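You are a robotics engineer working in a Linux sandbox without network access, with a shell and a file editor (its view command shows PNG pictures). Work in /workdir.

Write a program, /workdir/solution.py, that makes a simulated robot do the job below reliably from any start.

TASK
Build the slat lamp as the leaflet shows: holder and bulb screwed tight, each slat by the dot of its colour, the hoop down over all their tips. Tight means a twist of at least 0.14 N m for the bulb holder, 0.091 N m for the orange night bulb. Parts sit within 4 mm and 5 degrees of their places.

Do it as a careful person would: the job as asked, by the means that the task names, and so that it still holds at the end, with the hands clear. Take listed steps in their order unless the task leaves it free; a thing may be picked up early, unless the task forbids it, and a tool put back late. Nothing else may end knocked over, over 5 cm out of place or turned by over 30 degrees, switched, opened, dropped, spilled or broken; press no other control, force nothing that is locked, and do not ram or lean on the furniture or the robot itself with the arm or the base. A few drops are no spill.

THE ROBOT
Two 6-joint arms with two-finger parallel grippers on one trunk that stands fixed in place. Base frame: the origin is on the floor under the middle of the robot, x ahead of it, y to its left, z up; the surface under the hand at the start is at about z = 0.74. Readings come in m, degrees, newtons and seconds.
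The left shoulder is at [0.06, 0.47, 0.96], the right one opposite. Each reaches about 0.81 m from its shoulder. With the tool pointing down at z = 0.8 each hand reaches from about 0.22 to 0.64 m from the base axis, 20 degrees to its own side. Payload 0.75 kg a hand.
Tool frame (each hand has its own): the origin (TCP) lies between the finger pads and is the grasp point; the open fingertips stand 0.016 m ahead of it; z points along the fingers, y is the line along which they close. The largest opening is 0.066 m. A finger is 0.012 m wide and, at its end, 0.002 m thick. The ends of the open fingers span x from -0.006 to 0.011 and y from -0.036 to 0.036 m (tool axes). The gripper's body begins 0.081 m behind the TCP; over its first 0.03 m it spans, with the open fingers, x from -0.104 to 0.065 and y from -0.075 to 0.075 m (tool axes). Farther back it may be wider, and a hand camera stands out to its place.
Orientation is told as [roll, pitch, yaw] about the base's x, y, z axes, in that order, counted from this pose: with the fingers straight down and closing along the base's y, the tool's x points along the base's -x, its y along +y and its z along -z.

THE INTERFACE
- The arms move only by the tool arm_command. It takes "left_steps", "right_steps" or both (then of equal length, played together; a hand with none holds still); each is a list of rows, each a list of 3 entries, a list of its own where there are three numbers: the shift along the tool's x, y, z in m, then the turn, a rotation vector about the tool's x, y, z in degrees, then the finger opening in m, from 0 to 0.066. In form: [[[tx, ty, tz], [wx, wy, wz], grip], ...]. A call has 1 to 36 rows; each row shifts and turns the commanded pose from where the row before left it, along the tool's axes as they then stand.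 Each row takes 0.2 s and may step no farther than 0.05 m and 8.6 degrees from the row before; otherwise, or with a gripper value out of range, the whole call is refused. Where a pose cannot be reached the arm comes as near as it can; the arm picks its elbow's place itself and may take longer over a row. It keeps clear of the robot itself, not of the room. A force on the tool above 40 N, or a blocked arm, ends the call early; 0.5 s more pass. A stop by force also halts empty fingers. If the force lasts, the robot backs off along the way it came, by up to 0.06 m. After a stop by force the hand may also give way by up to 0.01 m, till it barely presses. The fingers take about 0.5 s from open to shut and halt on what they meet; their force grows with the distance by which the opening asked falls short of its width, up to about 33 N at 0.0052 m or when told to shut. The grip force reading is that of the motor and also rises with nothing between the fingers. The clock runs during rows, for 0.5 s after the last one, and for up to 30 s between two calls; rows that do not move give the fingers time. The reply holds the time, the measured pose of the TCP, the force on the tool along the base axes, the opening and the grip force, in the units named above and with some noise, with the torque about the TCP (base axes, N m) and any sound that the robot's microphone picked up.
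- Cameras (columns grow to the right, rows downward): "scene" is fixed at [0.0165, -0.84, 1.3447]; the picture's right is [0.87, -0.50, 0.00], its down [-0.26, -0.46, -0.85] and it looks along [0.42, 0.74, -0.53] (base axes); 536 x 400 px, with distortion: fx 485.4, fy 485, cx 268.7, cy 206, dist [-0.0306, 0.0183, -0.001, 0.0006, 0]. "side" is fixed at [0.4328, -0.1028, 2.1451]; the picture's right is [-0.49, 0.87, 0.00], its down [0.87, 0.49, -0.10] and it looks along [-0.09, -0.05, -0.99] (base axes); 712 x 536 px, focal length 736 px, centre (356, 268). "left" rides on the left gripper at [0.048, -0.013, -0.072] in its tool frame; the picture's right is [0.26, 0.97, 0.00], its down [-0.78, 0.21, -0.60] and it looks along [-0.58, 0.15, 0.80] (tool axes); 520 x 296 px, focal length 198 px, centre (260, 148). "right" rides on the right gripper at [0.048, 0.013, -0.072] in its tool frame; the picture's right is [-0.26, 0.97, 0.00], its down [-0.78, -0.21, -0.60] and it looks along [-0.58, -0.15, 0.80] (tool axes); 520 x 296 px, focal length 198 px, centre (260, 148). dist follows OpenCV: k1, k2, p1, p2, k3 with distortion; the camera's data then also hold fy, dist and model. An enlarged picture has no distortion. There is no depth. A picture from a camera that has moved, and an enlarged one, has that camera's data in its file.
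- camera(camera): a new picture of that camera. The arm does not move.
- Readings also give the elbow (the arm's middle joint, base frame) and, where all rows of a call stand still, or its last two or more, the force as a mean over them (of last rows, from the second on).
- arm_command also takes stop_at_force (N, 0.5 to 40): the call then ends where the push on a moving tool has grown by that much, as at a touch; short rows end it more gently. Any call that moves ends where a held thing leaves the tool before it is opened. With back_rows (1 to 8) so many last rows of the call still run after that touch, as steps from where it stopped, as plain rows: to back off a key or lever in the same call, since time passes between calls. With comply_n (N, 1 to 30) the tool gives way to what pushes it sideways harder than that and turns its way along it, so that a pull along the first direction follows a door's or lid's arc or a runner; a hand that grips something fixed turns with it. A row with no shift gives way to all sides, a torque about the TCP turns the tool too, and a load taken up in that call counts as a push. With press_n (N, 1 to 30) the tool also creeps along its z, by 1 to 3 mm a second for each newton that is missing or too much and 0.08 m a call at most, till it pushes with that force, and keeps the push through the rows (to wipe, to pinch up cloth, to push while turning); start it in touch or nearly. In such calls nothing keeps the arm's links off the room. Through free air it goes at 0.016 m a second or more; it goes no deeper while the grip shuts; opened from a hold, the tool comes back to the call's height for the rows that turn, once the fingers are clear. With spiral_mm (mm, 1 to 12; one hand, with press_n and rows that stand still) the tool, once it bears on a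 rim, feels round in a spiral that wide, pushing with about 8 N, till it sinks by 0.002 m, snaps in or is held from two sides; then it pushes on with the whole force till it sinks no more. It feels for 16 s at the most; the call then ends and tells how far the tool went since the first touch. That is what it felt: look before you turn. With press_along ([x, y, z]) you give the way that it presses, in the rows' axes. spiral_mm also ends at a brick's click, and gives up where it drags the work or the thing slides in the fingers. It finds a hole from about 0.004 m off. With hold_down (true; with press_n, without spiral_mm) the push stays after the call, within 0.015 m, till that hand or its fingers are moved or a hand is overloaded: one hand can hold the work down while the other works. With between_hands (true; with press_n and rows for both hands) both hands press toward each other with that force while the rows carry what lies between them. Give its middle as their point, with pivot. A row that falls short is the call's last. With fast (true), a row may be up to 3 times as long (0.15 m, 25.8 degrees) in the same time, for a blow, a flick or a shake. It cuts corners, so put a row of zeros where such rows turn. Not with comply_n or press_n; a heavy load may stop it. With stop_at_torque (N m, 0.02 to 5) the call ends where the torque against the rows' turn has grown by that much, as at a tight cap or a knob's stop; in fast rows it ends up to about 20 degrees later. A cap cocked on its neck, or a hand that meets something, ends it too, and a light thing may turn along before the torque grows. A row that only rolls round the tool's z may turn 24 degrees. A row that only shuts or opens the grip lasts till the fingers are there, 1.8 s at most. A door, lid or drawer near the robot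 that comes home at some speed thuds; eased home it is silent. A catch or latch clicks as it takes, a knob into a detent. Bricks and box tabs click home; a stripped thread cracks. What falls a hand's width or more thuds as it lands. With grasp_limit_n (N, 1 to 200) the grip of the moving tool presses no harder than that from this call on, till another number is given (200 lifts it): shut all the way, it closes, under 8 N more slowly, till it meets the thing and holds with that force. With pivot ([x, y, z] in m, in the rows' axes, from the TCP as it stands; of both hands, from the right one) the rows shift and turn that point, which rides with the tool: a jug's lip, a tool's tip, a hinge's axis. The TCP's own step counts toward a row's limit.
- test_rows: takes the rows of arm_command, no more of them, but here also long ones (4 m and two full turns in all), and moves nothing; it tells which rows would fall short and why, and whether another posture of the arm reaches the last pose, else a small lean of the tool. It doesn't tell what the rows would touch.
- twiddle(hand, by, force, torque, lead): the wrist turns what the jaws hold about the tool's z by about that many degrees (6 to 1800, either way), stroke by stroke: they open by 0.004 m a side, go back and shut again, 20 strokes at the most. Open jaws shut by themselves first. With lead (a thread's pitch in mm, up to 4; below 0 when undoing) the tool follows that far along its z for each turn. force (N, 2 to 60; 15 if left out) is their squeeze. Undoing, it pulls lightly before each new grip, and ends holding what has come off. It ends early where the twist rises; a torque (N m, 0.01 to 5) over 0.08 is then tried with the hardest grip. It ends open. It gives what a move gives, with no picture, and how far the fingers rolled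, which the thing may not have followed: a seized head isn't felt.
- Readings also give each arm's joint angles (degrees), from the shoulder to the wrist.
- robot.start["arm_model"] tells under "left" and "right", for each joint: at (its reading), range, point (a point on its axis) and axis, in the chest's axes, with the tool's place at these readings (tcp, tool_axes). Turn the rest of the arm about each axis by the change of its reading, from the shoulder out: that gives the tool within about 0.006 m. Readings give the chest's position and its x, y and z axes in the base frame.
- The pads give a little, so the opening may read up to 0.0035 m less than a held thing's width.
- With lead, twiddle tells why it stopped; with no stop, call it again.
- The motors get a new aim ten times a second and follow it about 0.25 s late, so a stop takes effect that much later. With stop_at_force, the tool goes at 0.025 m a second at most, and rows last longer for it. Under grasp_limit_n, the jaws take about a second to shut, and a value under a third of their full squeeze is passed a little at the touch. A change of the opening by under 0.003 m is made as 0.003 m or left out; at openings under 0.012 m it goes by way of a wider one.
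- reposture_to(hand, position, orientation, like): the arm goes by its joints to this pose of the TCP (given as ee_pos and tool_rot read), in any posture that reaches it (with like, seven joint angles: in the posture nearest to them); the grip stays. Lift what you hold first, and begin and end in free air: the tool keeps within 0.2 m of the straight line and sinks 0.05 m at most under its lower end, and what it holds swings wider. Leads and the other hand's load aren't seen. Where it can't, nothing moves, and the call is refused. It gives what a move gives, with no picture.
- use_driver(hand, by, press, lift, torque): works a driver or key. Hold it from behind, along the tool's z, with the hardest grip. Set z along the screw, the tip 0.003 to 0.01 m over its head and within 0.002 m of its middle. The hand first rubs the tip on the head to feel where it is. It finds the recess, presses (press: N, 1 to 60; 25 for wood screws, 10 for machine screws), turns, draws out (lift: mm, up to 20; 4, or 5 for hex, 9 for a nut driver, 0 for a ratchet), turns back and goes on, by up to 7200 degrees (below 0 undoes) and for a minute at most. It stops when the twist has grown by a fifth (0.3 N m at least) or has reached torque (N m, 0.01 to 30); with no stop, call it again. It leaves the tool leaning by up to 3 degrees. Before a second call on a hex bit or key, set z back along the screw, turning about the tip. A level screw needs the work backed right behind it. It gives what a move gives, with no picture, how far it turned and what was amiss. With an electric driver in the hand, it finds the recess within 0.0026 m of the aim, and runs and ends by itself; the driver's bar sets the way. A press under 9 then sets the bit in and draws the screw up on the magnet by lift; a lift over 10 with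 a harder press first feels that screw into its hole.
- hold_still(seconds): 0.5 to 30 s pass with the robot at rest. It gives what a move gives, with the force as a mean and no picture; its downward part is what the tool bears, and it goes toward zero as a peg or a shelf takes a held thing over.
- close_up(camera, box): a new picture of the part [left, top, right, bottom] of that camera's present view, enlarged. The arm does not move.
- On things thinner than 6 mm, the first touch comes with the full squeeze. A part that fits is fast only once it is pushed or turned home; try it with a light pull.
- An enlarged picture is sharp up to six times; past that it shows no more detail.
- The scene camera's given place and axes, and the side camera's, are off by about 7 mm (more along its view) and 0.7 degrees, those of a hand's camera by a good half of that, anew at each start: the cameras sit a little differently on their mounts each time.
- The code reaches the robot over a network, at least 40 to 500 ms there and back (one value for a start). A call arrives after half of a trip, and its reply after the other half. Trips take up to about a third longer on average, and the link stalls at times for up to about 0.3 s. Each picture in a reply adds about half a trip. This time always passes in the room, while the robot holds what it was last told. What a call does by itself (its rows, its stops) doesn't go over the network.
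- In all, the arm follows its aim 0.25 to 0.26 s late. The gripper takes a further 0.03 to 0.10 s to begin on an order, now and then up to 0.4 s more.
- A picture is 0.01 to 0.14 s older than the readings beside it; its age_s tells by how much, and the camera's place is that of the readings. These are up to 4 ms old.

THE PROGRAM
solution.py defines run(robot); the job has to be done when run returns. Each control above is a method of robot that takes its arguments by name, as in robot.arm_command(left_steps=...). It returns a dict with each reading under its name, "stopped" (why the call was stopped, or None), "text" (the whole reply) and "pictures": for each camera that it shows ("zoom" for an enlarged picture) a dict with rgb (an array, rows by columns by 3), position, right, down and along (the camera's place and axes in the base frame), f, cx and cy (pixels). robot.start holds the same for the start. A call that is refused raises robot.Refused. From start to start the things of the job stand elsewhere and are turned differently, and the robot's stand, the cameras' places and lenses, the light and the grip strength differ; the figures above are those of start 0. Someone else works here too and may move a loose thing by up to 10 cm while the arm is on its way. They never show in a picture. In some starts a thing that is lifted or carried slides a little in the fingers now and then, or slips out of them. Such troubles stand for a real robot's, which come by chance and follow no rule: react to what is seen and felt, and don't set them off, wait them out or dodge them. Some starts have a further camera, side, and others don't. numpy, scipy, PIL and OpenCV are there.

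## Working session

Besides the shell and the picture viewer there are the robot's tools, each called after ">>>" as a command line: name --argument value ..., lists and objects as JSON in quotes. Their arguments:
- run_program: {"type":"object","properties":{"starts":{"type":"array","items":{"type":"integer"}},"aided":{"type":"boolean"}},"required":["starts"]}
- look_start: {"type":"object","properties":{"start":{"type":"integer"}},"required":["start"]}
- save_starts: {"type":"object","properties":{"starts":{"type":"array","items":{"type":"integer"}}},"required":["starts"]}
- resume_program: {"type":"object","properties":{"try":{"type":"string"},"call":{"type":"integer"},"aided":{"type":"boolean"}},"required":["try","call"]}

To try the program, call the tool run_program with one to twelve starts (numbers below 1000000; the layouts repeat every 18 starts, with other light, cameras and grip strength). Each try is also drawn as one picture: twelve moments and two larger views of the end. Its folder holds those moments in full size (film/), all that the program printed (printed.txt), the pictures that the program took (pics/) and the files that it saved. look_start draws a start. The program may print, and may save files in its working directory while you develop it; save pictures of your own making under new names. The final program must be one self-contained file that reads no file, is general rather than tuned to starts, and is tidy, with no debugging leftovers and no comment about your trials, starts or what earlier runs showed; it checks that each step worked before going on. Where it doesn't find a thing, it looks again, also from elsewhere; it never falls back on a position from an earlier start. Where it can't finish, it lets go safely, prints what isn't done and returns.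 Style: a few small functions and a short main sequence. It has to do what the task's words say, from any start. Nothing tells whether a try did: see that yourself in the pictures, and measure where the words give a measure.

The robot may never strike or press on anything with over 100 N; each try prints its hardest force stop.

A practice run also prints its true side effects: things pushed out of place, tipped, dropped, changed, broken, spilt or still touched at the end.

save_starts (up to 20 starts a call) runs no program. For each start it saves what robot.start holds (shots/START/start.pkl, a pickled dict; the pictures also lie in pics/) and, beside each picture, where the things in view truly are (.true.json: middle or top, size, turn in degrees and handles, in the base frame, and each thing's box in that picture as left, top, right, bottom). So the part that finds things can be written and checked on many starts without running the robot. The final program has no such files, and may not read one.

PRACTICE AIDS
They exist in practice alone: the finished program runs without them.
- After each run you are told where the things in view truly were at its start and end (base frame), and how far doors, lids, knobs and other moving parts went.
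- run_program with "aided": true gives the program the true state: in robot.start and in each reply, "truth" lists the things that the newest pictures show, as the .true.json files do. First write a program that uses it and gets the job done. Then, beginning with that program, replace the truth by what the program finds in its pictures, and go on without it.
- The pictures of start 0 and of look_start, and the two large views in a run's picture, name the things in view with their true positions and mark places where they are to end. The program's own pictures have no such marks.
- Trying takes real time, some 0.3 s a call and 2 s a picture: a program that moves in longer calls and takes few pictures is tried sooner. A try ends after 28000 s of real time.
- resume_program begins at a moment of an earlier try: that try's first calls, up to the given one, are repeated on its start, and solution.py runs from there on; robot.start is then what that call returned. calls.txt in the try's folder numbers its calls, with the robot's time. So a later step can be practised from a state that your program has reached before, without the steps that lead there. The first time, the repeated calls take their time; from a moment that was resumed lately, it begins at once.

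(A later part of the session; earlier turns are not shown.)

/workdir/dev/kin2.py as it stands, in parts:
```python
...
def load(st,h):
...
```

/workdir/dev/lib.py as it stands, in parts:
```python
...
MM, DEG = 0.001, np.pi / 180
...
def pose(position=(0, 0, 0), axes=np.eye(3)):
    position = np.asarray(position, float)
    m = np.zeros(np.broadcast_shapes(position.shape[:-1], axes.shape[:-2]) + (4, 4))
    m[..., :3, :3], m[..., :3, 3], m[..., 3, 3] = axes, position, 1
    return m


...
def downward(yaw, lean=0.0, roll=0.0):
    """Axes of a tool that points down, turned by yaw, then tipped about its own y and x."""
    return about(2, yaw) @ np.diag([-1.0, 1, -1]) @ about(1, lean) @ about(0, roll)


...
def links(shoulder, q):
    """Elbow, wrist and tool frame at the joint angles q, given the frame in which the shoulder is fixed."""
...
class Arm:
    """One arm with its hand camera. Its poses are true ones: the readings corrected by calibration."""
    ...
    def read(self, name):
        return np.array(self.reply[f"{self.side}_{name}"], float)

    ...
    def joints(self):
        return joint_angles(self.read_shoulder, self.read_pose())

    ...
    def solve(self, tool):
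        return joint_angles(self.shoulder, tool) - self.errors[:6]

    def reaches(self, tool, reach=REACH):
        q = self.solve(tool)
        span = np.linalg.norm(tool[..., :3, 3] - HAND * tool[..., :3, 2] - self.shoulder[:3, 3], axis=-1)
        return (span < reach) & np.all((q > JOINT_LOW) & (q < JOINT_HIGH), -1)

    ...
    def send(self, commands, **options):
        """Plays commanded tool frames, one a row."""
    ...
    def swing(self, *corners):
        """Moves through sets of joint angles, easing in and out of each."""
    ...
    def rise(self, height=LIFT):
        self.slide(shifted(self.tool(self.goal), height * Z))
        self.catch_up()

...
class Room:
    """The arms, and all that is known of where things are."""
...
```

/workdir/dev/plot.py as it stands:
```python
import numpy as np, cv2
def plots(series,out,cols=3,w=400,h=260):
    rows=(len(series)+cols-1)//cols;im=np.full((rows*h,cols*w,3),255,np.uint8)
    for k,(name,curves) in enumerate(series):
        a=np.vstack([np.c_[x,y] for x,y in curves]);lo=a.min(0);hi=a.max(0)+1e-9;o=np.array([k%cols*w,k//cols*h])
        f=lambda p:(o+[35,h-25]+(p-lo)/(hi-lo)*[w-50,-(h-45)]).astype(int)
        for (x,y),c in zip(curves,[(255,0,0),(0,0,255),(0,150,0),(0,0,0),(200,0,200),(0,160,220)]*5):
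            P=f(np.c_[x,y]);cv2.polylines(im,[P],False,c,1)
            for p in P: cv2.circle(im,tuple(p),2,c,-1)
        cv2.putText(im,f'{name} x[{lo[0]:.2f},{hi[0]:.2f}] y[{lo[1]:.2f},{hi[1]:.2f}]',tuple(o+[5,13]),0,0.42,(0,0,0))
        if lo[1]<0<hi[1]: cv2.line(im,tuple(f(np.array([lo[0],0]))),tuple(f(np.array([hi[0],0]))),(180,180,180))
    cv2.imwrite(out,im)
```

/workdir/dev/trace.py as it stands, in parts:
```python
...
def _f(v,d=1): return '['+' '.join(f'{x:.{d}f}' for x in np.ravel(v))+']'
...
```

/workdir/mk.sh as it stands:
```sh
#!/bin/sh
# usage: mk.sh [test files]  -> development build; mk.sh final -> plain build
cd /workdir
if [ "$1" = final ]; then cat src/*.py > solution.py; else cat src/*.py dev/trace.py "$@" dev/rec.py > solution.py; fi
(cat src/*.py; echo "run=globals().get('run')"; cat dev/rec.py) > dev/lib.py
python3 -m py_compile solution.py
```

>>> run_program --starts '[7,10]' --aided true

```text
start 7: the program ran to its end; ended at 411 s after 378 calls; force stops 0; side effects: none; picture: runs/029_start7/film.png
truly, at the start (base frame, m): shade slat middle [0.324, -0.195, 0.813], turned -90.0 degrees; shade slat middle [0.278, 0.115, 0.813], turned -90.0 degrees; shade slat middle [0.416, -0.195, 0.813], turned -90.0 degrees; shade slat middle [0.462, 0.115, 0.813], turned -90.0 degrees; shade slat middle [0.37, 0.115, 0.813], turned -90.0 degrees; shade slat middle [0.462, -0.195, 0.813], turned -90.0 degrees; shade slat middle [0.508, 0.115, 0.813], turned -90.0 degrees; shade slat middle [0.278, -0.195, 0.813], turned -90.0 degrees; shade slat middle [0.508, -0.195, 0.813], turned -90.0 degrees; shade slat middle [0.416, 0.115, 0.813], turned -90.0 degrees; shade slat middle [0.324, 0.115, 0.813], turned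 -90.0 degrees; shade slat middle [0.37, -0.195, 0.813], turned -90.0 degrees; grooved hoop middle [0.38, 0.221, 0.758], turned 167.0 degrees; bulb holder middle [0.376, -0.287, 0.766], turned 123.0 degrees; orange night bulb middle [0.439, -0.308, 0.763], turned 139.0 degrees; slotted lamp base middle [0.405, -0.04, 0.771], turned -90.0 degrees
truly, at the end (base frame, m): shade slat middle [0.324, -0.195, 0.813], turned -90.0 degrees; shade slat middle [0.278, 0.115, 0.813], turned -90.0 degrees; shade slat middle [0.416, -0.195, 0.813], turned -90.0 degrees; shade slat middle [0.462, 0.115, 0.813], turned -90.0 degrees; shade slat middle [0.37, 0.115, 0.813], turned -90.0 degrees; shade slat middle [0.462, -0.195, 0.813], turned -90.0 degrees; shade slat middle [0.508, 0.115, 0.813], turned -90.0 degrees; shade slat middle [0.278, -0.195, 0.813], turned -90.0 degrees; shade slat middle [0.508, -0.195, 0.813], turned -90.0 degrees; shade slat middle [0.416, 0.115, 0.813], turned -90.0 degrees; shade slat middle [0.324, 0.115, 0.813], turned -90.0 degrees; shade slat middle [0.37, -0.195, 0.813], turned -90.0 degrees; grooved hoop middle [0.38, 0.221, 0.758], turned 167.0 degrees; bulb holder middle [0.376, -0.287, 0.766], turned 123.0 degrees; orange night bulb middle [0.439, -0.308, 0.763], turned 139.0 degrees; slat lamp leaflet middle [0.676, -0.046, 0.873], turned -87.0 degrees
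right 0.635 [  0. -25.  17.   0.  98.   0.] True
right 0.55 [  0. -50.  62.   0.  78.   0.] True
right 0.36 [  0. -84. 111.   0.  63.   0.] True
right 0.7 [  0. -40.  53.   0.  42.   0.] True
left 0.635 [  0. -25.  17.   0.  98.   0.] True
left 0.55 [  0. -50.  62.   0.  78.   0.] True
left 0.36 [  0. -84. 111.   0.  63.   0.] True
left 0.7 [  0. -40.  53.   0.  42.   0.] True

start 10: the program ran to its end; ended at 462 s after 378 calls; force stops 0; side effects: none; picture: runs/029_start10/film.png
truly, at the start (base frame, m): shade slat middle [0.324, -0.195, 0.813], turned -90.0 degrees; shade slat middle [0.278, 0.115, 0.813], turned -90.0 degrees; shade slat middle [0.416, -0.195, 0.813], turned -90.0 degrees; shade slat middle [0.462, 0.115, 0.813], turned -90.0 degrees; shade slat middle [0.37, 0.115, 0.813], turned -90.0 degrees; shade slat middle [0.462, -0.195, 0.813], turned -90.0 degrees; shade slat middle [0.508, 0.115, 0.813], turned -90.0 degrees; shade slat middle [0.278, -0.195, 0.813], turned -90.0 degrees; shade slat middle [0.508, -0.195, 0.813], turned -90.0 degrees; shade slat middle [0.416, 0.115, 0.813], turned -90.0 degrees; shade slat middle [0.324, 0.115, 0.813], turned -90.0 degrees; shade slat middle [0.37, -0.195, 0.813], turned -90.0 degrees; grooved hoop middle [0.346, 0.248, 0.758], turned 10.0 degrees; bulb holder middle [0.328, -0.413, 0.766], turned -96.0 degrees; orange night bulb middle [0.397, -0.305, 0.763], turned 102.0 degrees; slotted lamp base middle [0.405, -0.04, 0.771], turned -90.0 degrees
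truly, at the end (base frame, m): shade slat middle [0.324, -0.195, 0.813], turned -90.0 degrees; shade slat middle [0.278, 0.115, 0.813], turned -90.0 degrees; shade slat middle [0.416, -0.195, 0.813], turned -90.0 degrees; shade slat middle [0.462, 0.115, 0.813], turned -90.0 degrees; shade slat middle [0.37, 0.115, 0.813], turned -90.0 degrees; shade slat middle [0.462, -0.195, 0.813], turned -90.0 degrees; shade slat middle [0.508, 0.115, 0.813], turned -90.0 degrees; shade slat middle [0.278, -0.195, 0.813], turned -90.0 degrees; shade slat middle [0.508, -0.195, 0.813], turned -90.0 degrees; shade slat middle [0.416, 0.115, 0.813], turned -90.0 degrees; shade slat middle [0.324, 0.115, 0.813], turned -90.0 degrees; shade slat middle [0.37, -0.195, 0.813], turned -90.0 degrees; grooved hoop middle [0.346, 0.248, 0.758], turned 10.0 degrees; bulb holder middle [0.328, -0.413, 0.766], turned -96.0 degrees; orange night bulb middle [0.397, -0.305, 0.763], turned 102.0 degrees; slat lamp leaflet middle [0.672, -0.06, 0.873], turned -90.0 degrees
right 0.635 [  0. -25.  17.   0.  98.   0.] True
right 0.55 [  0. -50.  62.   0.  78.   0.] True
right 0.36 [  0. -84. 111.   0.  63.   0.] True
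right 0.7 [  0. -41.  53.   0.  42.   0.] True
left 0.635 [  0. -25.  17.   0.  98.   0.] True
left 0.55 [  0. -50.  62.   0.  78.   0.] True
left 0.36 [  0. -84. 111.   0.  63.   0.] True
left 0.7 [  0. -41.  53.   0.  42.   0.] True
```

```bash
cd /workdir/dev && cat > fr2.py <<'EOF'
from vw import *
from plot import plots
D=pickle.load(open(f'/workdir/runs/{sys.argv[1]}/fr.pkl','rb'))
S=[]
for j in range(6):
  for side in ('right','left'):
    cur=[]
    for s,q,L in D:
        if s!=side: continue
        c=np.array([l[0] for l in L]);m=np.array([l[1] for l in L])
        cur.append(((c-q)[:,j]/DEG,(m-c)[:,j]/DEG))
    S.append((f'{side} j{j+1} lag vs cmd',cur))
plots(S,'/workdir/m.png',4,400,300)
EOF
rm -f ../m.png; python3 fr2.py 029_start7
```

```text
(no output)
```

View /workdir/m.png

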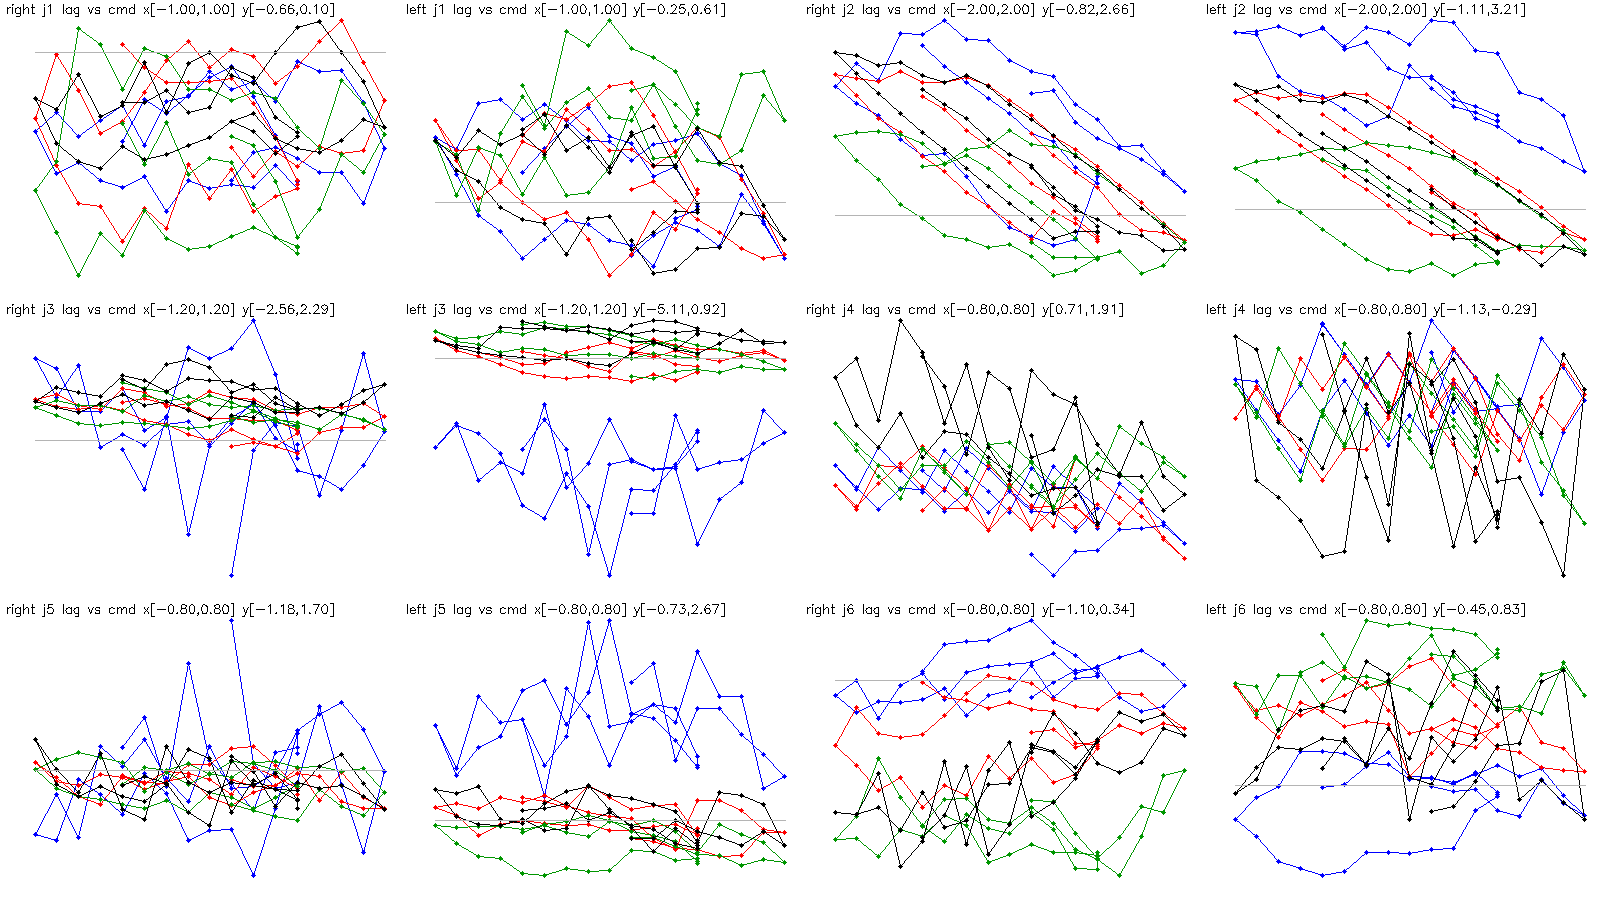

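```bash
cd /workdir/dev && cat > fr3.py <<'EOF'
from vw import *
D=pickle.load(open(f'/workdir/runs/{sys.argv[1]}/fr.pkl','rb'))
st,log=pickle.load(open(f'/workdir/runs/{sys.argv[1]}/log.pkl','rb'))
s,q,L=D[int(sys.argv[2])]
for c,m,j in L[:30]: print(((c-q)/DEG).round(2),((m-q)/DEG).round(2),j)
print(log[60][2]['text'])
print({k:v for k,v in log[60][2].items() if k not in('text','pictures')})
EOF
python3 fr3.py 029_start7 1
```

```text
[0.12 0.25 0.15 0.1  0.1  0.1 ] [-0.16  1.37  0.03  1.13  0.   -0.2 ] [-0.2 30.2  0.  73.6  1.1 77.6 -0.2]
[0.25 0.5  0.3  0.2  0.2  0.2 ] [-0.12  1.32  0.25  1.23  0.03 -0.08] [-0.2 30.2  0.  73.8  1.3 77.6 -0.2]
[0.38 0.75 0.45 0.3  0.3  0.3 ] [ 0.08  1.33  0.34  1.23  0.13 -0.08] [ 0.  30.2  0.  73.9  1.3 77.8 -0.2]
[0.5 1.  0.6 0.4 0.4 0.4] [0.16 1.38 0.34 1.45 0.37 0.06] [ 0.2 30.2  0.  73.9  1.4 78.   0. ]
[0.62 1.25 0.75 0.5  0.5  0.5 ] [0.35 1.26 0.9  1.46 0.43 0.24] [ 0.3 30.2  0.  74.3  1.5 78.2  0.2]
[0.75 1.5  0.9  0.6  0.6  0.6 ] [0.45 1.29 1.15 1.67 0.25 0.3 ] [ 0.4 30.2  0.  74.5  1.6 78.   0.3]
[0.88 1.75 1.05 0.7  0.7  0.7 ] [0.59 1.51 1.29 1.58 0.28 0.45] [ 0.5 30.4  0.  74.7  1.6 78.   0.4]
[1.  2.  1.2 0.8 0.8 0.8] [0.86 1.65 1.66 1.59 0.37 0.52] [ 0.8 30.5  0.  75.2  1.6 78.   0.5]
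[0.88 1.75 1.05 0.7  0.7  0.7 ] [0.85 1.64 1.75 1.59 0.4  0.51] [ 0.8 30.5  0.  75.2  1.6 78.1  0.5]
[0.75 1.5  0.9  0.6  0.6  0.6 ] [0.85 1.67 1.53 1.59 0.58 0.52] [ 0.8 30.5  0.  75.1  1.6 78.3  0.5]
[0.62 1.25 0.75 0.5  0.5  0.5 ] [0.66 1.66 1.37 1.58 0.16 0.42] [ 0.6 30.5  0.  74.9  1.6 77.8  0.3]
[0.5 1.  0.6 0.4 0.4 0.4] [0.46 1.66 1.1  1.57 0.42 0.23] [ 0.5 30.5  0.  74.6  1.6 78.1  0.2]
[0.38 0.75 0.45 0.3  0.3  0.3 ] [0.28 1.65 1.01 1.56 0.13 0.15] [ 0.3 30.5  0.  74.5  1.5 77.8  0.1]
[0.25 0.5  0.3  0.2  0.2  0.2 ] [ 0.24  1.57  1.07  1.14 -0.05  0.09] [ 0.2 30.5  0.  74.5  1.2 77.7  0. ]
[0.12 0.25 0.15 0.1  0.1  0.1 ] [ 0.13  1.61  0.97  1.14 -0.29  0.08] [ 0.1 30.5  0.  74.5  1.2 77.4  0. ]
[0. 0. 0. 0. 0. 0.] [-0.04  1.57  0.93  1.14 -0.3   0.01] [-0.1 30.5  0.  74.4  1.2 77.4 -0.1]
[-0.12 -0.25 -0.15 -0.1  -0.1  -0.1 ] [-0.09  1.52  0.55  0.82 -0.17 -0.07] [-0.1 30.4  0.  73.9  0.9 77.6 -0.1]
[-0.25 -0.5  -0.3  -0.2  -0.2  -0.2 ] [-0.27  1.37  0.35  0.92 -0.32 -0.28] [-0.3 30.2  0.  73.9  0.9 77.3 -0.3]
[-0.38 -0.75 -0.45 -0.3  -0.3  -0.3 ] [-0.49  1.06  0.46  0.92 -0.52 -0.5 ] [-0.5 29.9  0.  73.9  0.9 77.2 -0.5]
[-0.5 -1.  -0.6 -0.4 -0.4 -0.4] [-0.7   0.8   0.38  0.92 -0.48 -0.71] [-0.7 29.7  0.  73.9  0.9 77.2 -0.7]
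[-0.62 -1.25 -0.75 -0.5  -0.5  -0.5 ] [-0.87  0.71 -0.15  0.72 -0.55 -0.83] [-0.9 29.6  0.  73.2  0.7 77.2 -0.9]
[-0.75 -1.5  -0.9  -0.6  -0.6  -0.6 ] [-0.86  0.32 -0.24  0.63 -0.77 -0.9 ] [-0.9 29.2  0.  73.2  0.6 77.  -0.9]
[-0.88 -1.75 -1.05 -0.7  -0.7  -0.7 ] [-0.88  0.11 -0.18  0.32 -0.83 -0.85] [-0.9 29.1  0.  73.2  0.3 77.  -0.9]
[-1.  -2.  -1.2 -0.8 -0.8 -0.8] [-1.2  -0.08 -0.41  0.33 -0.71 -1.17] [-1.2 28.8  0.  73.1  0.3 76.9 -1.2]
[-0.88 -1.75 -1.05 -0.7  -0.7  -0.7 ] [-1.21 -0.12 -0.39  0.33 -0.78 -1.18] [-1.2 28.8  0.  73.1  0.3 76.9 -1.2]
[-0.75 -1.5  -0.9  -0.6  -0.6  -0.6 ] [-1.2  -0.18 -0.32  0.54 -0.9  -1.22] [-1.2 28.7  0.  73.1  0.5 76.8 -1.2]
[-0.62 -1.25 -0.75 -0.5  -0.5  -0.5 ] [-1.08 -0.12 -0.09  0.74 -0.88 -1.05] [-1.1 28.7  0.  73.4  0.8 76.8 -1.2]
[-0.5 -1.  -0.6 -0.4 -0.4 -0.4] [-1.06 -0.2  -0.02  0.73 -0.47 -1.12] [-1.1 28.7  0.  73.4  0.8 77.3 -1.2]
[-0.38 -0.75 -0.45 -0.3  -0.3  -0.3 ] [-0.83 -0.16 -0.08  0.73 -0.45 -0.9 ] [-0.9 28.7  0.  73.4  0.8 77.2 -1. ]
[-0.25 -0.5  -0.3  -0.2  -0.2  -0.2 ] [-0.77 -0.19  0.    0.82 -0.21 -0.85] [-0.8 28.7  0.  73.4  0.8 77.5 -0.9]
time_s: 70.5
left_ee_pos: [0.4399, 0.2706, 1.021]
left_tool_rot: [-0.1, -0.2, 0.0]
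left_wrist_force: [1.9, 0.3, -0.1]
left_wrist_torque: [0.01, -0.03, 0.0]
left_width: 0.0659
left_gripper_force: 0.1
left_joint angles: [27.7, 13.6, 0.0, 79.6, 0.0, 86.5, 27.6]
left_elbow: [0.1741, 0.4099, 1.2371]
right_ee_pos: [0.5417, -0.4593, 0.9092]
right_tool_rot: [1.5, 3.2, -0.1]
right_wrist_force: [2.3, 0.8, 1.5]
right_wrist_torque: [0.09, 0.21, -0.04]
right_width: 0.0659
right_gripper_force: 0.2
right_joint angles: [0.6, 30.5, 0.0, 74.9, 1.6, 77.8, 0.3]
right_elbow: [0.2641, -0.468, 1.188]
right joints allow a turn about the tool's z of: [170.0, -170.0]
chest position: [-0.0001, -0.0002, 0.9602]
chest axes: [[1.0, 0.0, 0.0], [0.0, 1.0, 0.0], [0.0, 0.0, 1.0]]
{'stopped': None, 'time_s': 70.5, 'left_ee_pos': [0.4399, 0.2706, 1.021], 'left_tool_rot': [-0.1, -0.2, 0.0], 'left_wrist_force': [1.9, 0.3, -0.1], 'left_wrist_torque': [0.01, -0.03, 0.0], 'left_width': 0.0659, 'left_gripper_force': 0.1, 'left_joint angles': [27.7, 13.6, 0.0, 79.6, 0.0, 86.5, 27.6], 'left_elbow': [0.1741, 0.4099, 1.2371], 'right_ee_pos': [0.5417, -0.4593, 0.9092], 'right_tool_rot': [1.5, 3.2, -0.1], 'right_wrist_force': [2.3, 0.8, 1.5], 'right_wrist_torque': [0.09, 0.21, -0.04], 'right_width': 0.0659, 'right_gripper_force': 0.2, 'right_joint angles': [0.6, 30.5, 0.0, 74.9, 1.6, 77.8, 0.3], 'right_elbow': [0.2641, -0.468, 1.188], "right joints allow a turn about the tool's z of": [170.0, -170.0], 'chest position': [-0.0001, -0.0002, 0.9602], 'chest axes': [[1.0, 0.0, 0.0], [0.0, 1.0, 0.0], [0.0, 0.0, 1.0]], 'truth': [{'name': 'shade slat', 'centre': [0.324, -0.195, 0.813], 'size': [0.018, 0.003, 0.125], 'yaw': -90.0, 'tilt': 2, 'foot_top_z': [0.751, 0.876]}, {'name': 'shade slat', 'centre': [0.278, 0.115, 0.813], 'size': [0.018, 0.003, 0.125], 'yaw': -90.0, 'tilt': 2, 'foot_top_z': [0.751, 0.876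]}, {'name': 'shade slat', 'centre': [0.416, -0.195, 0.813], 'size': [0.018, 0.003, 0.125], 'yaw': -90.0, 'tilt': 2, 'foot_top_z': [0.751, 0.876]}, {'name': 'shade slat', 'centre': [0.462, 0.115, 0.813], 'size': [0.018, 0.003, 0.125], 'yaw': -90.0, 'tilt': 2, 'foot_top_z': [0.751, 0.876]}, {'name': 'shade slat', 'centre': [0.37, 0.115, 0.813], 'size': [0.018, 0.003, 0.125], 'yaw': -90.0, 'tilt': 2, 'foot_top_z': [0.751, 0.876]}, {'name': 'shade slat', 'centre': [0.462, -0.195, 0.813], 'size': [0.018, 0.003, 0.125], 'yaw': -90.0, 'tilt': 2, 'foot_top_z': [0.751, 0.876]}, {'name': 'shade slat', 'centre': [0.508, 0.115, 0.813], 'size': [0.018, 0.003, 0.125], 'yaw': -90.0, 'tilt': 2, 'foot_top_z': [0.751, 0.876]}, {'name': 'shade slat', 'centre': [0.278, -0.195, 0.813], 'size': [0.018, 0.003, 0.125], 'yaw': -90.0, 'tilt': 2, 'foot_top_z': [0.751, 0.876]}, {'name': 'shade slat', 'centre': [0.508, -0.195, 0.813], 'size': [0.018, 0.003, 0.125], 'yaw': -90.0, 'tilt': 2, 'foot_top_z': [0.751, 0.876]}, {'name': 'shade slat', 'centre': [0.416, 0.115, 0.813], 'size': [0.018, 0.003, 0.125], 'yaw': -90.0, 'tilt': 2, 'foot_top_z': [0.751, 0.876]}, {'name': 'shade slat', 'centre': [0.324, 0.115, 0.813], 'size': [0.018, 0.003, 0.125], 'yaw': -90.0, 'tilt': 2, 'foot_top_z': [0.751, 0.876]}, {'name': 'shade slat', 'centre': [0.37, -0.195, 0.813], 'size': [0.018, 0.003, 0.125], 'yaw': -90.0, 'tilt': 2, 'foot_top_z': [0.751, 0.876]}, {'name': 'grooved hoop', 'centre': [0.38, 0.221, 0.758], 'size': [0.119, 0.119, 0.015], 'yaw': 167.0, 'tilt': 0, 'foot_top_z': [0.751, 0.766]}, {'name': 'bulb holder', 'centre': [0.376, -0.287, 0.766], 'size': [0.03, 0.03, 0.038], 'yaw': 123.0, 'tilt': 90, 'foot_top_z': [0.751, 0.781]}, {'name': 'orange night bulb', 'centre': [0.439, -0.308, 0.763], 'size': [0.026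, 0.024, 0.06], 'yaw': 139.0, 'tilt': 89, 'foot_top_z': [0.75, 0.776]}, {'name': 'slotted lamp base', 'centre': [0.405, -0.04, 0.771], 'size': [0.14, 0.14, 0.04], 'yaw': -90.0, 'tilt': 0, 'foot_top_z': [0.751, 0.791]}]}
```

```bash
cd /workdir/dev && cat > fr3.py <<'EOF'
from vw import *
D=pickle.load(open(f'/workdir/runs/{sys.argv[1]}/fr.pkl','rb'))
st,log=pickle.load(open(f'/workdir/runs/{sys.argv[1]}/log.pkl','rb'))
class Rb: start=st
for k in sys.argv[2:]:
  s,q,L=D[int(k)];A=Arm(Rb,s);print()
  for c,m,j in L:
    C=links(A.read_shoulder,c);M=links(A.read_shoulder,m)
    e=Rotation.from_matrix(C[2][:3,:3]@downward(0.).T).as_euler('xyz',degrees=True)
    print(((c-q)[1]/DEG).round(2),'lag',((m-c)/DEG).round(1),'cmd',(C[2][:3,3]/MM).round(1),e.round(2),'span',round((np.linalg.norm(M[1]-A.read_shoulder[:3,3])-np.linalg.norm(C[1]-A.read_shoulder[:3,3]))/MM,2))
EOF
python3 fr3.py 029_start7 4
```

```text
0.25 lag [-0.2  2.2 -3.7 -0.4  1.8 -0. ] cmd [634.1 471.4 926.7] [0.1  0.5  0.04] span 2.52
0.5 lag [-0.1  2.  -3.7 -0.6  2.1 -0. ] cmd [633.2 473.  923.4] [0.19 1.   0.08] span 2.55
0.75 lag [-0.1  1.5 -1.3 -0.5  0.8 -0. ] cmd [632.2 474.6 920.2] [0.29 1.5  0.12] span 1.02
1.0 lag [-0.1  1.4 -2.6 -0.6  1.5 -0.1] cmd [631.2 476.2 916.9] [0.38 2.   0.16] span 1.91
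1.25 lag [-0.2  1.2 -2.4 -0.7  1.5 -0.2] cmd [630.2 477.7 913.7] [0.48 2.5  0.2 ] span 1.82
1.5 lag [ 0.   1.  -2.4 -0.9  1.1  0. ] cmd [629.2 479.3 910.5] [0.57 3.01 0.24] span 1.79
1.75 lag [-0.1  0.8 -2.  -0.7  0.9 -0.1] cmd [628.2 480.9 907.3] [0.66 3.51 0.28] span 1.53
2.0 lag [-0.2  0.7 -1.7 -0.6  0.6 -0.2] cmd [627.1 482.5 904.1] [0.74 4.01 0.32] span 1.36
1.75 lag [-0.1  1.6 -1.2 -0.5  0.4 -0.1] cmd [628.2 480.9 907.3] [0.66 3.51 0.28] span 0.95
1.5 lag [ 0.1  1.9 -2.9 -0.4  1.7  0.1] cmd [629.2 479.3 910.5] [0.57 3.01 0.24] span 2.16
1.25 lag [ 0.1  2.  -3.3 -0.6  1.6  0. ] cmd [630.2 477.7 913.7] [0.48 2.5  0.2 ] span 2.41
1.0 lag [ 0.2  2.7 -4.4 -0.6  2.3  0.1] cmd [631.2 476.2 916.9] [0.38 2.   0.16] span 3.05
0.75 lag [ 0.2  2.7 -2.6 -0.5  1.3  0.1] cmd [632.2 474.6 920.2] [0.29 1.5  0.12] span 1.88
0.5 lag [ 0.2  3.2 -2.6 -0.4  1.6  0. ] cmd [633.2 473.  923.4] [0.19 1.   0.08] span 1.89
0.25 lag [ 0.1  3.2 -2.4 -0.3  1.4  0. ] cmd [634.1 471.4 926.7] [0.1  0.5  0.04] span 1.74
0.0 lag [ 0.2  2.8 -1.4 -0.5  0.7  0. ] cmd [635.  469.8 930. ] [0. 0. 0.] span 1.05
-0.25 lag [ 0.2  3.  -2.5 -0.4  1.4  0.1] cmd [635.9 468.2 933.3] [-0.1  -0.5  -0.04] span 1.74
-0.5 lag [ 0.3  3.1 -3.  -0.5  1.8  0.1] cmd [636.7 466.6 936.6] [-0.2  -1.   -0.08] span 2.07
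-0.75 lag [ 0.3  2.8 -1.1 -0.4  0.3  0.2] cmd [637.6 465.  939.9] [-0.3  -1.5  -0.12] span 0.77
-1.0 lag [ 0.3  3.1 -2.7 -0.3  1.3  0.2] cmd [638.4 463.4 943.2] [-0.41 -2.   -0.15] span 1.84
-1.25 lag [ 0.3  3.  -2.5 -0.5  1.3  0.2] cmd [639.2 461.8 946.6] [-0.51 -2.5  -0.19] span 1.66
-1.5 lag [ 0.3  3.1 -2.9 -0.6  1.6 -0. ] cmd [639.9 460.1 949.9] [-0.62 -2.99 -0.23] span 1.89
-1.75 lag [ 0.2  3.  -1.5 -0.5  0.7 -0.1] cmd [640.7 458.5 953.3] [-0.73 -3.49 -0.26] span 1.04
-2.0 lag [ 0.2  3.  -2.1 -0.5  1.3 -0.2] cmd [641.4 456.9 956.6] [-0.84 -3.99 -0.3 ] span 1.39
-1.75 lag [ 0.1  3.  -1.6 -0.6  0.6 -0.3] cmd [640.7 458.5 953.3] [-0.73 -3.49 -0.26] span 1.08
-1.5 lag [-0.   2.3 -1.8 -0.7  1.  -0.4] cmd [639.9 460.1 949.9] [-0.62 -2.99 -0.23] span 1.2
-1.25 lag [-0.1  2.  -2.2 -0.8  1.1 -0.4] cmd [639.2 461.8 946.6] [-0.51 -2.5  -0.19] span 1.52
-1.0 lag [-0.2  1.9 -3.5 -0.6  1.7 -0.5] cmd [638.4 463.4 943.2] [-0.41 -2.   -0.15] span 2.29
-0.75 lag [-0.1  1.7 -3.8 -0.5  1.9 -0.4] cmd [637.6 465.  939.9] [-0.3  -1.5  -0.12] span 2.48
-0.5 lag [-0.1  1.4 -2.7 -0.6  1.3 -0.3] cmd [636.7 466.6 936.6] [-0.2  -1.   -0.08] span 1.87
-0.25 lag [-0.1  1.6 -3.5 -0.7  1.7 -0.3] cmd [635.9 468.2 933.3] [-0.1  -0.5  -0.04] span 2.37
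0.0 lag [-0.1  2.4 -5.1 -0.6  2.7 -0.3] cmd [635.  469.8 930. ] [0. 0. 0.] span 3.31
0.25 lag [-0.1  2.1 -3.1 -0.7  1.4 -0.3] cmd [634.1 471.4 926.7] [0.1  0.5  0.04] span 2.16
0.5 lag [-0.2  1.8 -3.1 -0.5  1.4 -0.3] cmd [633.2 473.  923.4] [0.19 1.   0.08] span 2.2
0.75 lag [-0.1  1.6 -2.5 -0.6  1.1 -0.1] cmd [632.2 474.6 920.2] [0.29 1.5  0.12] span 1.82
1.0 lag [-0.   1.5 -1.7 -0.6  0.7 -0.1] cmd [631.2 476.2 916.9] [0.38 2.   0.16] span 1.28
1.0 lag [-0.   1.5 -1.7 -0.6  0.7 -0. ] cmd [631.2 476.2 916.9] [0.38 2.   0.16] span 1.31
1.0 lag [-0.   1.6 -1.9 -0.6  0.9 -0. ] cmd [631.2 476.2 916.9] [0.38 2.   0.16] span 1.45
0.75 lag [ 0.1  1.7 -2.5 -0.5  1.5  0.1] cmd [632.2 474.6 920.2] [0.29 1.5  0.12] span 1.85
0.5 lag [ 0.1  1.9 -2.6 -0.4  1.5  0. ] cmd [633.2 473.  923.4] [0.19 1.   0.08] span 1.88
0.25 lag [ 0.2  2.3 -2.4 -0.6  1.3  0. ] cmd [634.1 471.4 926.7] [0.1  0.5  0.04] span 1.7
0.0 lag [ 0.2  2.2 -2.5 -0.5  1.3  0. ] cmd [635.  469.8 930. ] [0. 0. 0.] span 1.77
-0.25 lag [ 0.3  2.4 -4.6 -0.6  2.6  0.2] cmd [635.9 468.2 933.3] [-0.1  -0.5  -0.04] span 3.02
-0.5 lag [ 0.3  2.8 -2.2 -0.5  1.1  0.1] cmd [636.7 466.6 936.6] [-0.2  -1.   -0.08] span 1.51
-0.75 lag [ 0.2  2.7 -1.4 -0.4  0.7  0. ] cmd [637.6 465.  939.9] [-0.3  -1.5  -0.12] span 1.02
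-1.0 lag [ 0.1  3.1 -2.1 -0.3  1.3 -0. ] cmd [638.4 463.4 943.2] [-0.41 -2.   -0.15] span 1.47
```

```bash
cd /workdir && cat > dev/t_fr.py <<'EOF'
def run(robot):
    room=Room(robot)
    D=[]
    for arm in room.arms: arm.rise(5*MM)
    arm=room.arms[1]
    sy=arm.read_shoulder[1,3]
    q=arm.solve(pose([0.63,sy,0.93],downward(0.0)))
    arm.swing(q)
    z=[[0,0,0],[0,0,0],0.066]
    def r(y=0,w=0): return [[0,y*MM,0],[0,0,w],0.066]
    tests={'zero':(lambda s:[z,z],{}),'0.01':(lambda s:[r(.01*s),z],{}),'0.1':(lambda s:[r(.1*s),z],{}),'0.3':(lambda s:[r(.3*s),z],{}),'1':(lambda s:[r(s),z],{}),'1 only':(lambda s:[r(s)],{}),'5':(lambda s:[r(5*s),z],{}),
      'pm5':(lambda s:[r(5),r(-5),z],{}),'roll':(lambda s:[r(0,.5*s),z],{}),'saf':(lambda s:[r(s),z],dict(stop_at_force=30)),'comply':(lambda s:[r(s),z],dict(comply_n=30)),'long rest':(lambda s:[r(s)]+[z]*8,{}),
      'ten':(lambda s:[r(s*.1)]*10+[z],{}),'zero2':(lambda s:[z,z],{})}
    for name,(f,o) in tests.items():
        L=[]
        for i in range(16):
            s=1 if i%8<4 else -1
            arm.reply=robot.arm_command(left_steps=f(s),**o)
            j=arm.joints();w=links(arm.read_shoulder,j)[1]
            L.append(np.r_[np.linalg.norm(w-arm.read_shoulder[:3,3])/MM,j/DEG,arm.read('ee_pos')/MM])
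        L=np.array(L);D.append((name,L))
        print(name,_f(np.diff(L,axis=0).std(0)/1.41,2),_f(L[:,0].mean()))
    _pk.dump(D,open('fr.pkl','wb'))
EOF
./mk.sh dev/t_fr.py
```

```text
(no output)
```

>>> run_program --starts '[7]' --aided true

```text
start 7: the program ran to its end; ended at 286 s after 227 calls; force stops 0; side effects: none; picture: runs/030_start7/film.png
truly, at the start (base frame, m): shade slat middle [0.324, -0.195, 0.813], turned -90.0 degrees; shade slat middle [0.278, 0.115, 0.813], turned -90.0 degrees; shade slat middle [0.416, -0.195, 0.813], turned -90.0 degrees; shade slat middle [0.462, 0.115, 0.813], turned -90.0 degrees; shade slat middle [0.37, 0.115, 0.813], turned -90.0 degrees; shade slat middle [0.462, -0.195, 0.813], turned -90.0 degrees; shade slat middle [0.508, 0.115, 0.813], turned -90.0 degrees; shade slat middle [0.278, -0.195, 0.813], turned -90.0 degrees; shade slat middle [0.508, -0.195, 0.813], turned -90.0 degrees; shade slat middle [0.416, 0.115, 0.813], turned -90.0 degrees; shade slat middle [0.324, 0.115, 0.813], turned -90.0 degrees; shade slat middle [0.37, -0.195, 0.813], turned -90.0 degrees; grooved hoop middle [0.38, 0.221, 0.758], turned 167.0 degrees; bulb holder middle [0.376, -0.287, 0.766], turned 123.0 degrees; orange night bulb middle [0.439, -0.308, 0.763], turned 139.0 degrees; slotted lamp base middle [0.405, -0.04, 0.771], turned -90.0 degrees
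truly, at the end (base frame, m): shade slat middle [0.324, -0.195, 0.813], turned -90.0 degrees; shade slat middle [0.278, 0.115, 0.813], turned -90.0 degrees; shade slat middle [0.416, -0.195, 0.813], turned -90.0 degrees; shade slat middle [0.462, 0.115, 0.813], turned -90.0 degrees; shade slat middle [0.37, 0.115, 0.813], turned -90.0 degrees; shade slat middle [0.462, -0.195, 0.813], turned -90.0 degrees; shade slat middle [0.508, 0.115, 0.813], turned -90.0 degrees; shade slat middle [0.278, -0.195, 0.813], turned -90.0 degrees; shade slat middle [0.508, -0.195, 0.813], turned -90.0 degrees; shade slat middle [0.416, 0.115, 0.813], turned -90.0 degrees; shade slat middle [0.324, 0.115, 0.813], turned -90.0 degrees; shade slat middle [0.37, -0.195, 0.813], turned -90.0 degrees; grooved hoop middle [0.38, 0.221, 0.758], turned 167.0 degrees; bulb holder middle [0.376, -0.287, 0.766], turned 123.0 degrees; orange night bulb middle [0.439, -0.308, 0.763], turned 139.0 degrees; slotted lamp base middle [0.405, -0.04, 0.771], turned -90.0 degrees
zero [0.10 0.01 0.06 0.11 0.00 0.08 0.02 0.03 0.06 0.07] [597.8]
0.01 [0.09 0.00 0.05 0.10 0.00 0.07 0.00 0.02 0.03 0.02] [598.0]
0.1 [0.21 0.01 0.05 0.23 0.00 0.13 0.01 0.26 0.06 1.01] [596.7]
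0.3 [0.29 0.00 0.07 0.30 0.00 0.16 0.02 0.38 0.04 1.11] [596.1]
1 [0.20 0.04 0.06 0.20 0.00 0.11 0.04 0.25 0.40 0.68] [596.0]
1 only [0.10 0.03 0.04 0.11 0.00 0.08 0.03 0.11 0.28 0.29] [596.5]
5 [0.23 0.33 0.05 0.24 0.02 0.12 0.33 0.32 3.27 0.99] [596.5]
pm5 [0.24 0.03 0.05 0.25 0.00 0.13 0.03 0.37 0.28 1.36] [596.5]
roll [0.17 0.02 0.06 0.18 0.09 0.11 0.33 0.31 0.30 0.69] [596.0]
saf [0.22 0.05 0.08 0.22 0.00 0.13 0.04 0.19 0.55 0.42] [595.6]
comply [0.09 0.04 0.05 0.09 0.00 0.07 0.04 0.05 0.40 0.09] [595.1]
long rest [0.26 0.03 0.08 0.26 0.00 0.16 0.03 0.30 0.28 0.92] [595.4]
ten [0.21 0.04 0.05 0.22 0.00 0.10 0.03 0.34 0.45 0.83] [596.2]
zero2 [0.09 0.00 0.04 0.09 0.00 0.07 0.02 0.05 0.03 0.09] [596.3]
```

```bash
cd /workdir/dev && cat > fr4.py <<'EOF'
from vw import *
D=pickle.load(open(f'/workdir/runs/{sys.argv[1]}/fr.pkl','rb'))
st,log=pickle.load(open(f'/workdir/runs/{sys.argv[1]}/log.pkl','rb'))
T=np.diff([r['time_s'] for n,k,r in log])[2:].reshape(-1,16)
for (n,L),t in zip(D,T):
    print(n,'dt',t.mean().round(2));print('   z',(L[:,9]-930).round(1));print('   y',(L[:,8]-470).round(1));print('  j3',L[:,3].round(1))
for i in (3+16*9+1,3+16*10+1): print(log[i][2]['text'][-400:])
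EOF
python3 fr4.py 030_start7
```

```text
zero dt 1.01
   z [-5.9 -5.9 -5.8 -5.8 -5.8 -5.9 -5.9 -6.  -5.8 -5.9 -6.  -6.1 -6.2 -6.3 -6.5 -6.6]
   y [-1.5 -1.5 -1.4 -1.3 -1.2 -1.2 -1.1 -1.1 -0.9 -0.9 -0.8 -0.8 -0.7 -0.7 -0.9 -0.8]
  j3 [19.  18.9 18.9 18.8 19.2 19.1 18.7 18.7 18.6 18.6 18.6 18.6 18.7 18.7 18.7 18.7]
0.01 dt 1.02
   z [-6.7 -6.8 -6.9 -7.1 -7.2 -7.3 -7.4 -7.5 -7.6 -7.7 -7.8 -7.9 -8.  -8.1 -8.2 -8.3]
   y [-0.8 -0.8 -0.7 -0.7 -0.7 -0.7 -0.7 -0.6 -0.6 -0.6 -0.6 -0.6 -0.6 -0.6 -0.5 -0.4]
  j3 [18.7 18.4 18.4 18.5 18.5 18.6 18.7 18.7 18.7 18.4 18.4 18.4 18.5 18.5 18.6 18.7]
0.1 dt 1.03
   z [-10.3 -10.8 -14.8 -14.9 -14.9 -14.9 -18.9 -18.7 -17.9 -17.6 -17.2 -17.  -16.7 -16.6 -16.6 -16.6]
   y [-0.3 -0.3 -0.3 -0.2 -0.2 -0.1 -0.1 -0.1  0.1  0.1 -0.1 -0.1 -0.1 -0.1 -0.1 -0.1]
  j3 [18.7 19.  19.9 19.9 19.9 19.9 20.6 20.6 20.5 20.3 19.9 20.1 20.3 20.1 20.2 20.2]
0.3 dt 1.03
   z [-16.6 -16.7 -16.7 -16.6 -17.3 -17.4 -22.5 -20.  -19.6 -19.4 -18.8 -18.5 -19.  -19.2 -19.1 -17.3]
   y [-0.2 -0.2 -0.1 -0.   0.2  0.2  0.2  0.2  0.2  0.3  0.4  0.5  0.5  0.6  0.6  0.6]
  j3 [20.3 20.  20.1 20.3 20.4 20.4 21.7 20.9 20.9 20.7 20.6 20.8 20.8 20.9 20.9 20.6]
1 dt 1.02
   z [-17.1 -17.1 -17.9 -18.  -19.8 -19.8 -19.7 -18.2 -18.1 -19.1 -19.1 -18.3 -16.3 -14.8 -14.6 -14.5]
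   y [0.6 0.6 1.3 2.6 3.  3.  1.8 0.9 0.8 1.  1.1 1.4 1.7 1.9 1.8 1.7]
  j3 [20.6 20.6 20.7 20.7 20.9 21.  21.4 20.9 20.8 21.4 21.4 21.1 20.6 20.3 20.1 20. ]
1 only dt 0.82
   z [-14.3 -13.5 -13.4 -13.4 -13.5 -14.7 -14.6 -14.6 -14.8 -15.  -15.1 -15.2 -15.2 -14.7 -14.4 -14.2]
   y [1.7 1.5 1.5 2.2 2.3 2.3 2.2 1.3 1.3 1.3 2.  2.7 2.8 2.9 2.9 2.7]
  j3 [20.3 20.  19.9 19.9 20.1 20.3 20.2 20.2 20.5 20.5 20.4 20.4 20.4 20.3 20.1 20. ]
5 dt 1.03
   z [-14.3 -14.7 -14.7 -14.8 -18.  -14.2 -14.1 -14.8 -14.8 -14.  -14.1 -14.2 -13.8 -14.4 -16.1 -15.9]
   y [ 3.4  8.3 13.1 18.8 17.7 12.5  7.6  2.2  2.9  7.7 13.9 18.9 17.3 12.2  7.3  3.1]
  j3 [20.1 20.2 20.2 20.1 21.  20.2 20.2 20.4 20.3 20.2 20.3 20.2 20.1 20.  20.4 20.7]
pm5 dt 1.21
   z [-14.9 -12.7 -13.  -13.7 -13.8 -14.  -14.2 -14.4 -14.7 -14.9 -16.7 -16.6 -12.6 -12.4 -17.4 -15.1]
   y [2.3 1.4 1.7 2.1 1.8 1.7 1.4 1.  1.2 0.9 1.1 1.9 1.7 1.5 1.4 1.2]
  j3 [20.6 19.9 20.1 20.  20.2 20.3 20.4 20.2 20.4 20.4 20.7 20.6 19.9 19.9 20.7 20.4]
roll dt 1.03
   z [-18.  -17.5 -17.3 -17.4 -17.3 -15.3 -15.4 -15.3 -15.3 -15.  -14.9 -14.9 -18.  -18.  -17.7 -17.6]
   y [ 1.2  0.3  0.2  0.1 -0.  -0.1 -0.3 -0.9 -0.1 -0.8 -0.4 -0.  -0.2 -0.2 -0.2 -0.2]
  j3 [20.7 21.1 20.9 21.  21.  20.4 20.4 20.4 20.5 20.6 20.5 20.5 21.1 21.  20.7 20.7]
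saf dt 1.02
   z [-17.7 -17.7 -19.1 -19.1 -19.  -18.4 -18.2 -17.4 -17.3 -18.6 -18.6 -18.1 -17.9 -17.8 -18.3 -18.2]
   y [-0.2 -0.1  0.9  2.4  2.4  2.4  2.4  1.4  1.3  1.4  1.4  3.   3.   3.   2.   0.9]
  j3 [20.8 20.9 21.6 21.4 21.4 21.4 21.6 21.1 21.1 21.6 21.6 21.1 21.1 20.9 21.3 21.4]
comply dt 1.01
   z [-18.2 -18.1 -18.1 -18.  -18.  -18.  -18.1 -18.4 -18.3 -18.3 -18.4 -18.1 -18.1 -18.1 -18.1 -17.9]
   y [0.9 0.9 0.9 2.4 2.5 2.5 2.4 1.1 1.  1.  1.1 2.  2.  2.1 2.  1.7]
  j3 [21.4 21.3 21.3 21.7 21.7 21.6 21.8 21.7 21.7 21.7 21.8 21.7 21.8 21.8 21.8 22.1]
long rest dt 2.42
   z [-17.7 -17.6 -16.4 -16.1 -15.6 -15.2 -15.4 -16.3 -18.2 -18.1 -17.5 -15.2 -13.2 -10.4  -7.9  -8.6]
   y [1.5 1.5 1.6 1.8 1.7 1.7 1.6 1.3 1.3 1.3 1.5 2.2 2.2 2.3 2.1 0.8]
  j3 [21.9 21.8 21.3 21.4 21.2 21.3 21.5 21.3 22.2 22.2 22.  21.3 21.2 20.6 20.1 20.2]
ten dt 2.82
   z [-10.2 -10.2 -10.4 -12.  -12.6 -14.1 -15.3 -13.4 -14.9 -13.  -11.7 -12.1 -11.6 -13.1 -12.5 -13.1]
   y [0.5 0.6 0.8 2.  1.8 1.9 1.8 0.8 0.6 0.7 1.5 2.6 2.8 2.8 1.9 1.1]
  j3 [20.4 20.2 20.2 20.5 20.6 20.7 21.2 20.8 21.2 20.6 20.3 20.3 20.  20.4 20.4 20.6]
zero2 dt 1.01
   z [-13.1 -13.2 -13.2 -13.3 -13.3 -13.  -12.8 -12.6 -12.3 -12.2 -12.1 -12.  -12.  -11.9 -11.9 -11.9]
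   y [ 1.   0.9  0.8  0.7  0.6  0.5  0.5  0.4  0.3  0.2  0.2  0.1  0.1 -0.  -0.  -0.1]
  j3 [20.6 20.7 20.7 20.8 20.8 20.6 20.3 20.5 20.5 20.3 20.3 20.5 20.5 20.4 20.4 20.4]
0.5, 0.2]
right_wrist_force: [-0.2, 0.5, 0.3]
right_wrist_torque: [0.01, -0.02, 0.03]
right_width: 0.0659
right_gripper_force: 0.1
right_joint angles: [60.7, 18.0, 0.0, 64.9, -0.2, 98.6, 60.4]
right_elbow: [0.1331, -0.34, 1.2269]
left joints allow a turn about the tool's z of: [170.0, -170.0]
chest position: [-0.0001, -0.0002, 0.9602]
chest axes: [[1.0, 0.0, 0.0], [0.0, 1.0, 0.0], [0.0, 0.0, 1.0]]
.5, 0.2]
right_wrist_force: [0.1, 0.7, 0.2]
right_wrist_torque: [-0.01, -0.02, -0.01]
right_width: 0.0659
right_gripper_force: 0.0
right_joint angles: [60.7, 18.0, 0.0, 64.9, -0.2, 98.6, 60.4]
right_elbow: [0.1331, -0.34, 1.2269]
left joints allow a turn about the tool's z of: [170.0, -170.0]
chest position: [-0.0001, -0.0002, 0.9602]
chest axes: [[1.0, 0.0, 0.0], [0.0, 1.0, 0.0], [0.0, 0.0, 1.0]]
```

```bash
cd /workdir && cat > dev/t_fr.py <<'EOF'
def run(robot):
    room=Room(robot)
    D=[]
    for arm in room.arms: arm.rise(5*MM)
    for arm in room.arms:
        sy=arm.read_shoulder[1,3]
        for x,lean in ((0.625,0),(0.55,0),(0.36,0),(0.70,35)):
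            tool=pose([x,sy,0.93],downward(0.0,lean*DEG))
            if not arm.reaches(tool): tool=pose([x,sy,0.93],downward(0.0,-lean*DEG))
            q=arm.solve(tool);print(arm.side,x,(q/DEG).round(),arm.reaches(tool))
            arm.swing(q)
            seq=np.r_[np.arange(1,9),np.arange(7,-9,-1),np.arange(-7,5),[4,4],np.arange(3,-5,-1)]*0.25
            L=[]
            for s in seq:
                c=q+s*DEG*np.array([.5,1,.6,.4,.4,.4])
                arm.send([links(arm.read_shoulder,c)[2]]*2,comply_n=30)
                L.append((c,arm.joints(),arm.read('joint angles')))
            arm.goal=c;arm.drive*=0
            D.append((arm.side,q,L))
    _pk.dump(D,open('fr.pkl','wb'))
EOF
./mk.sh dev/t_fr.py
```

```text
(no output)
```

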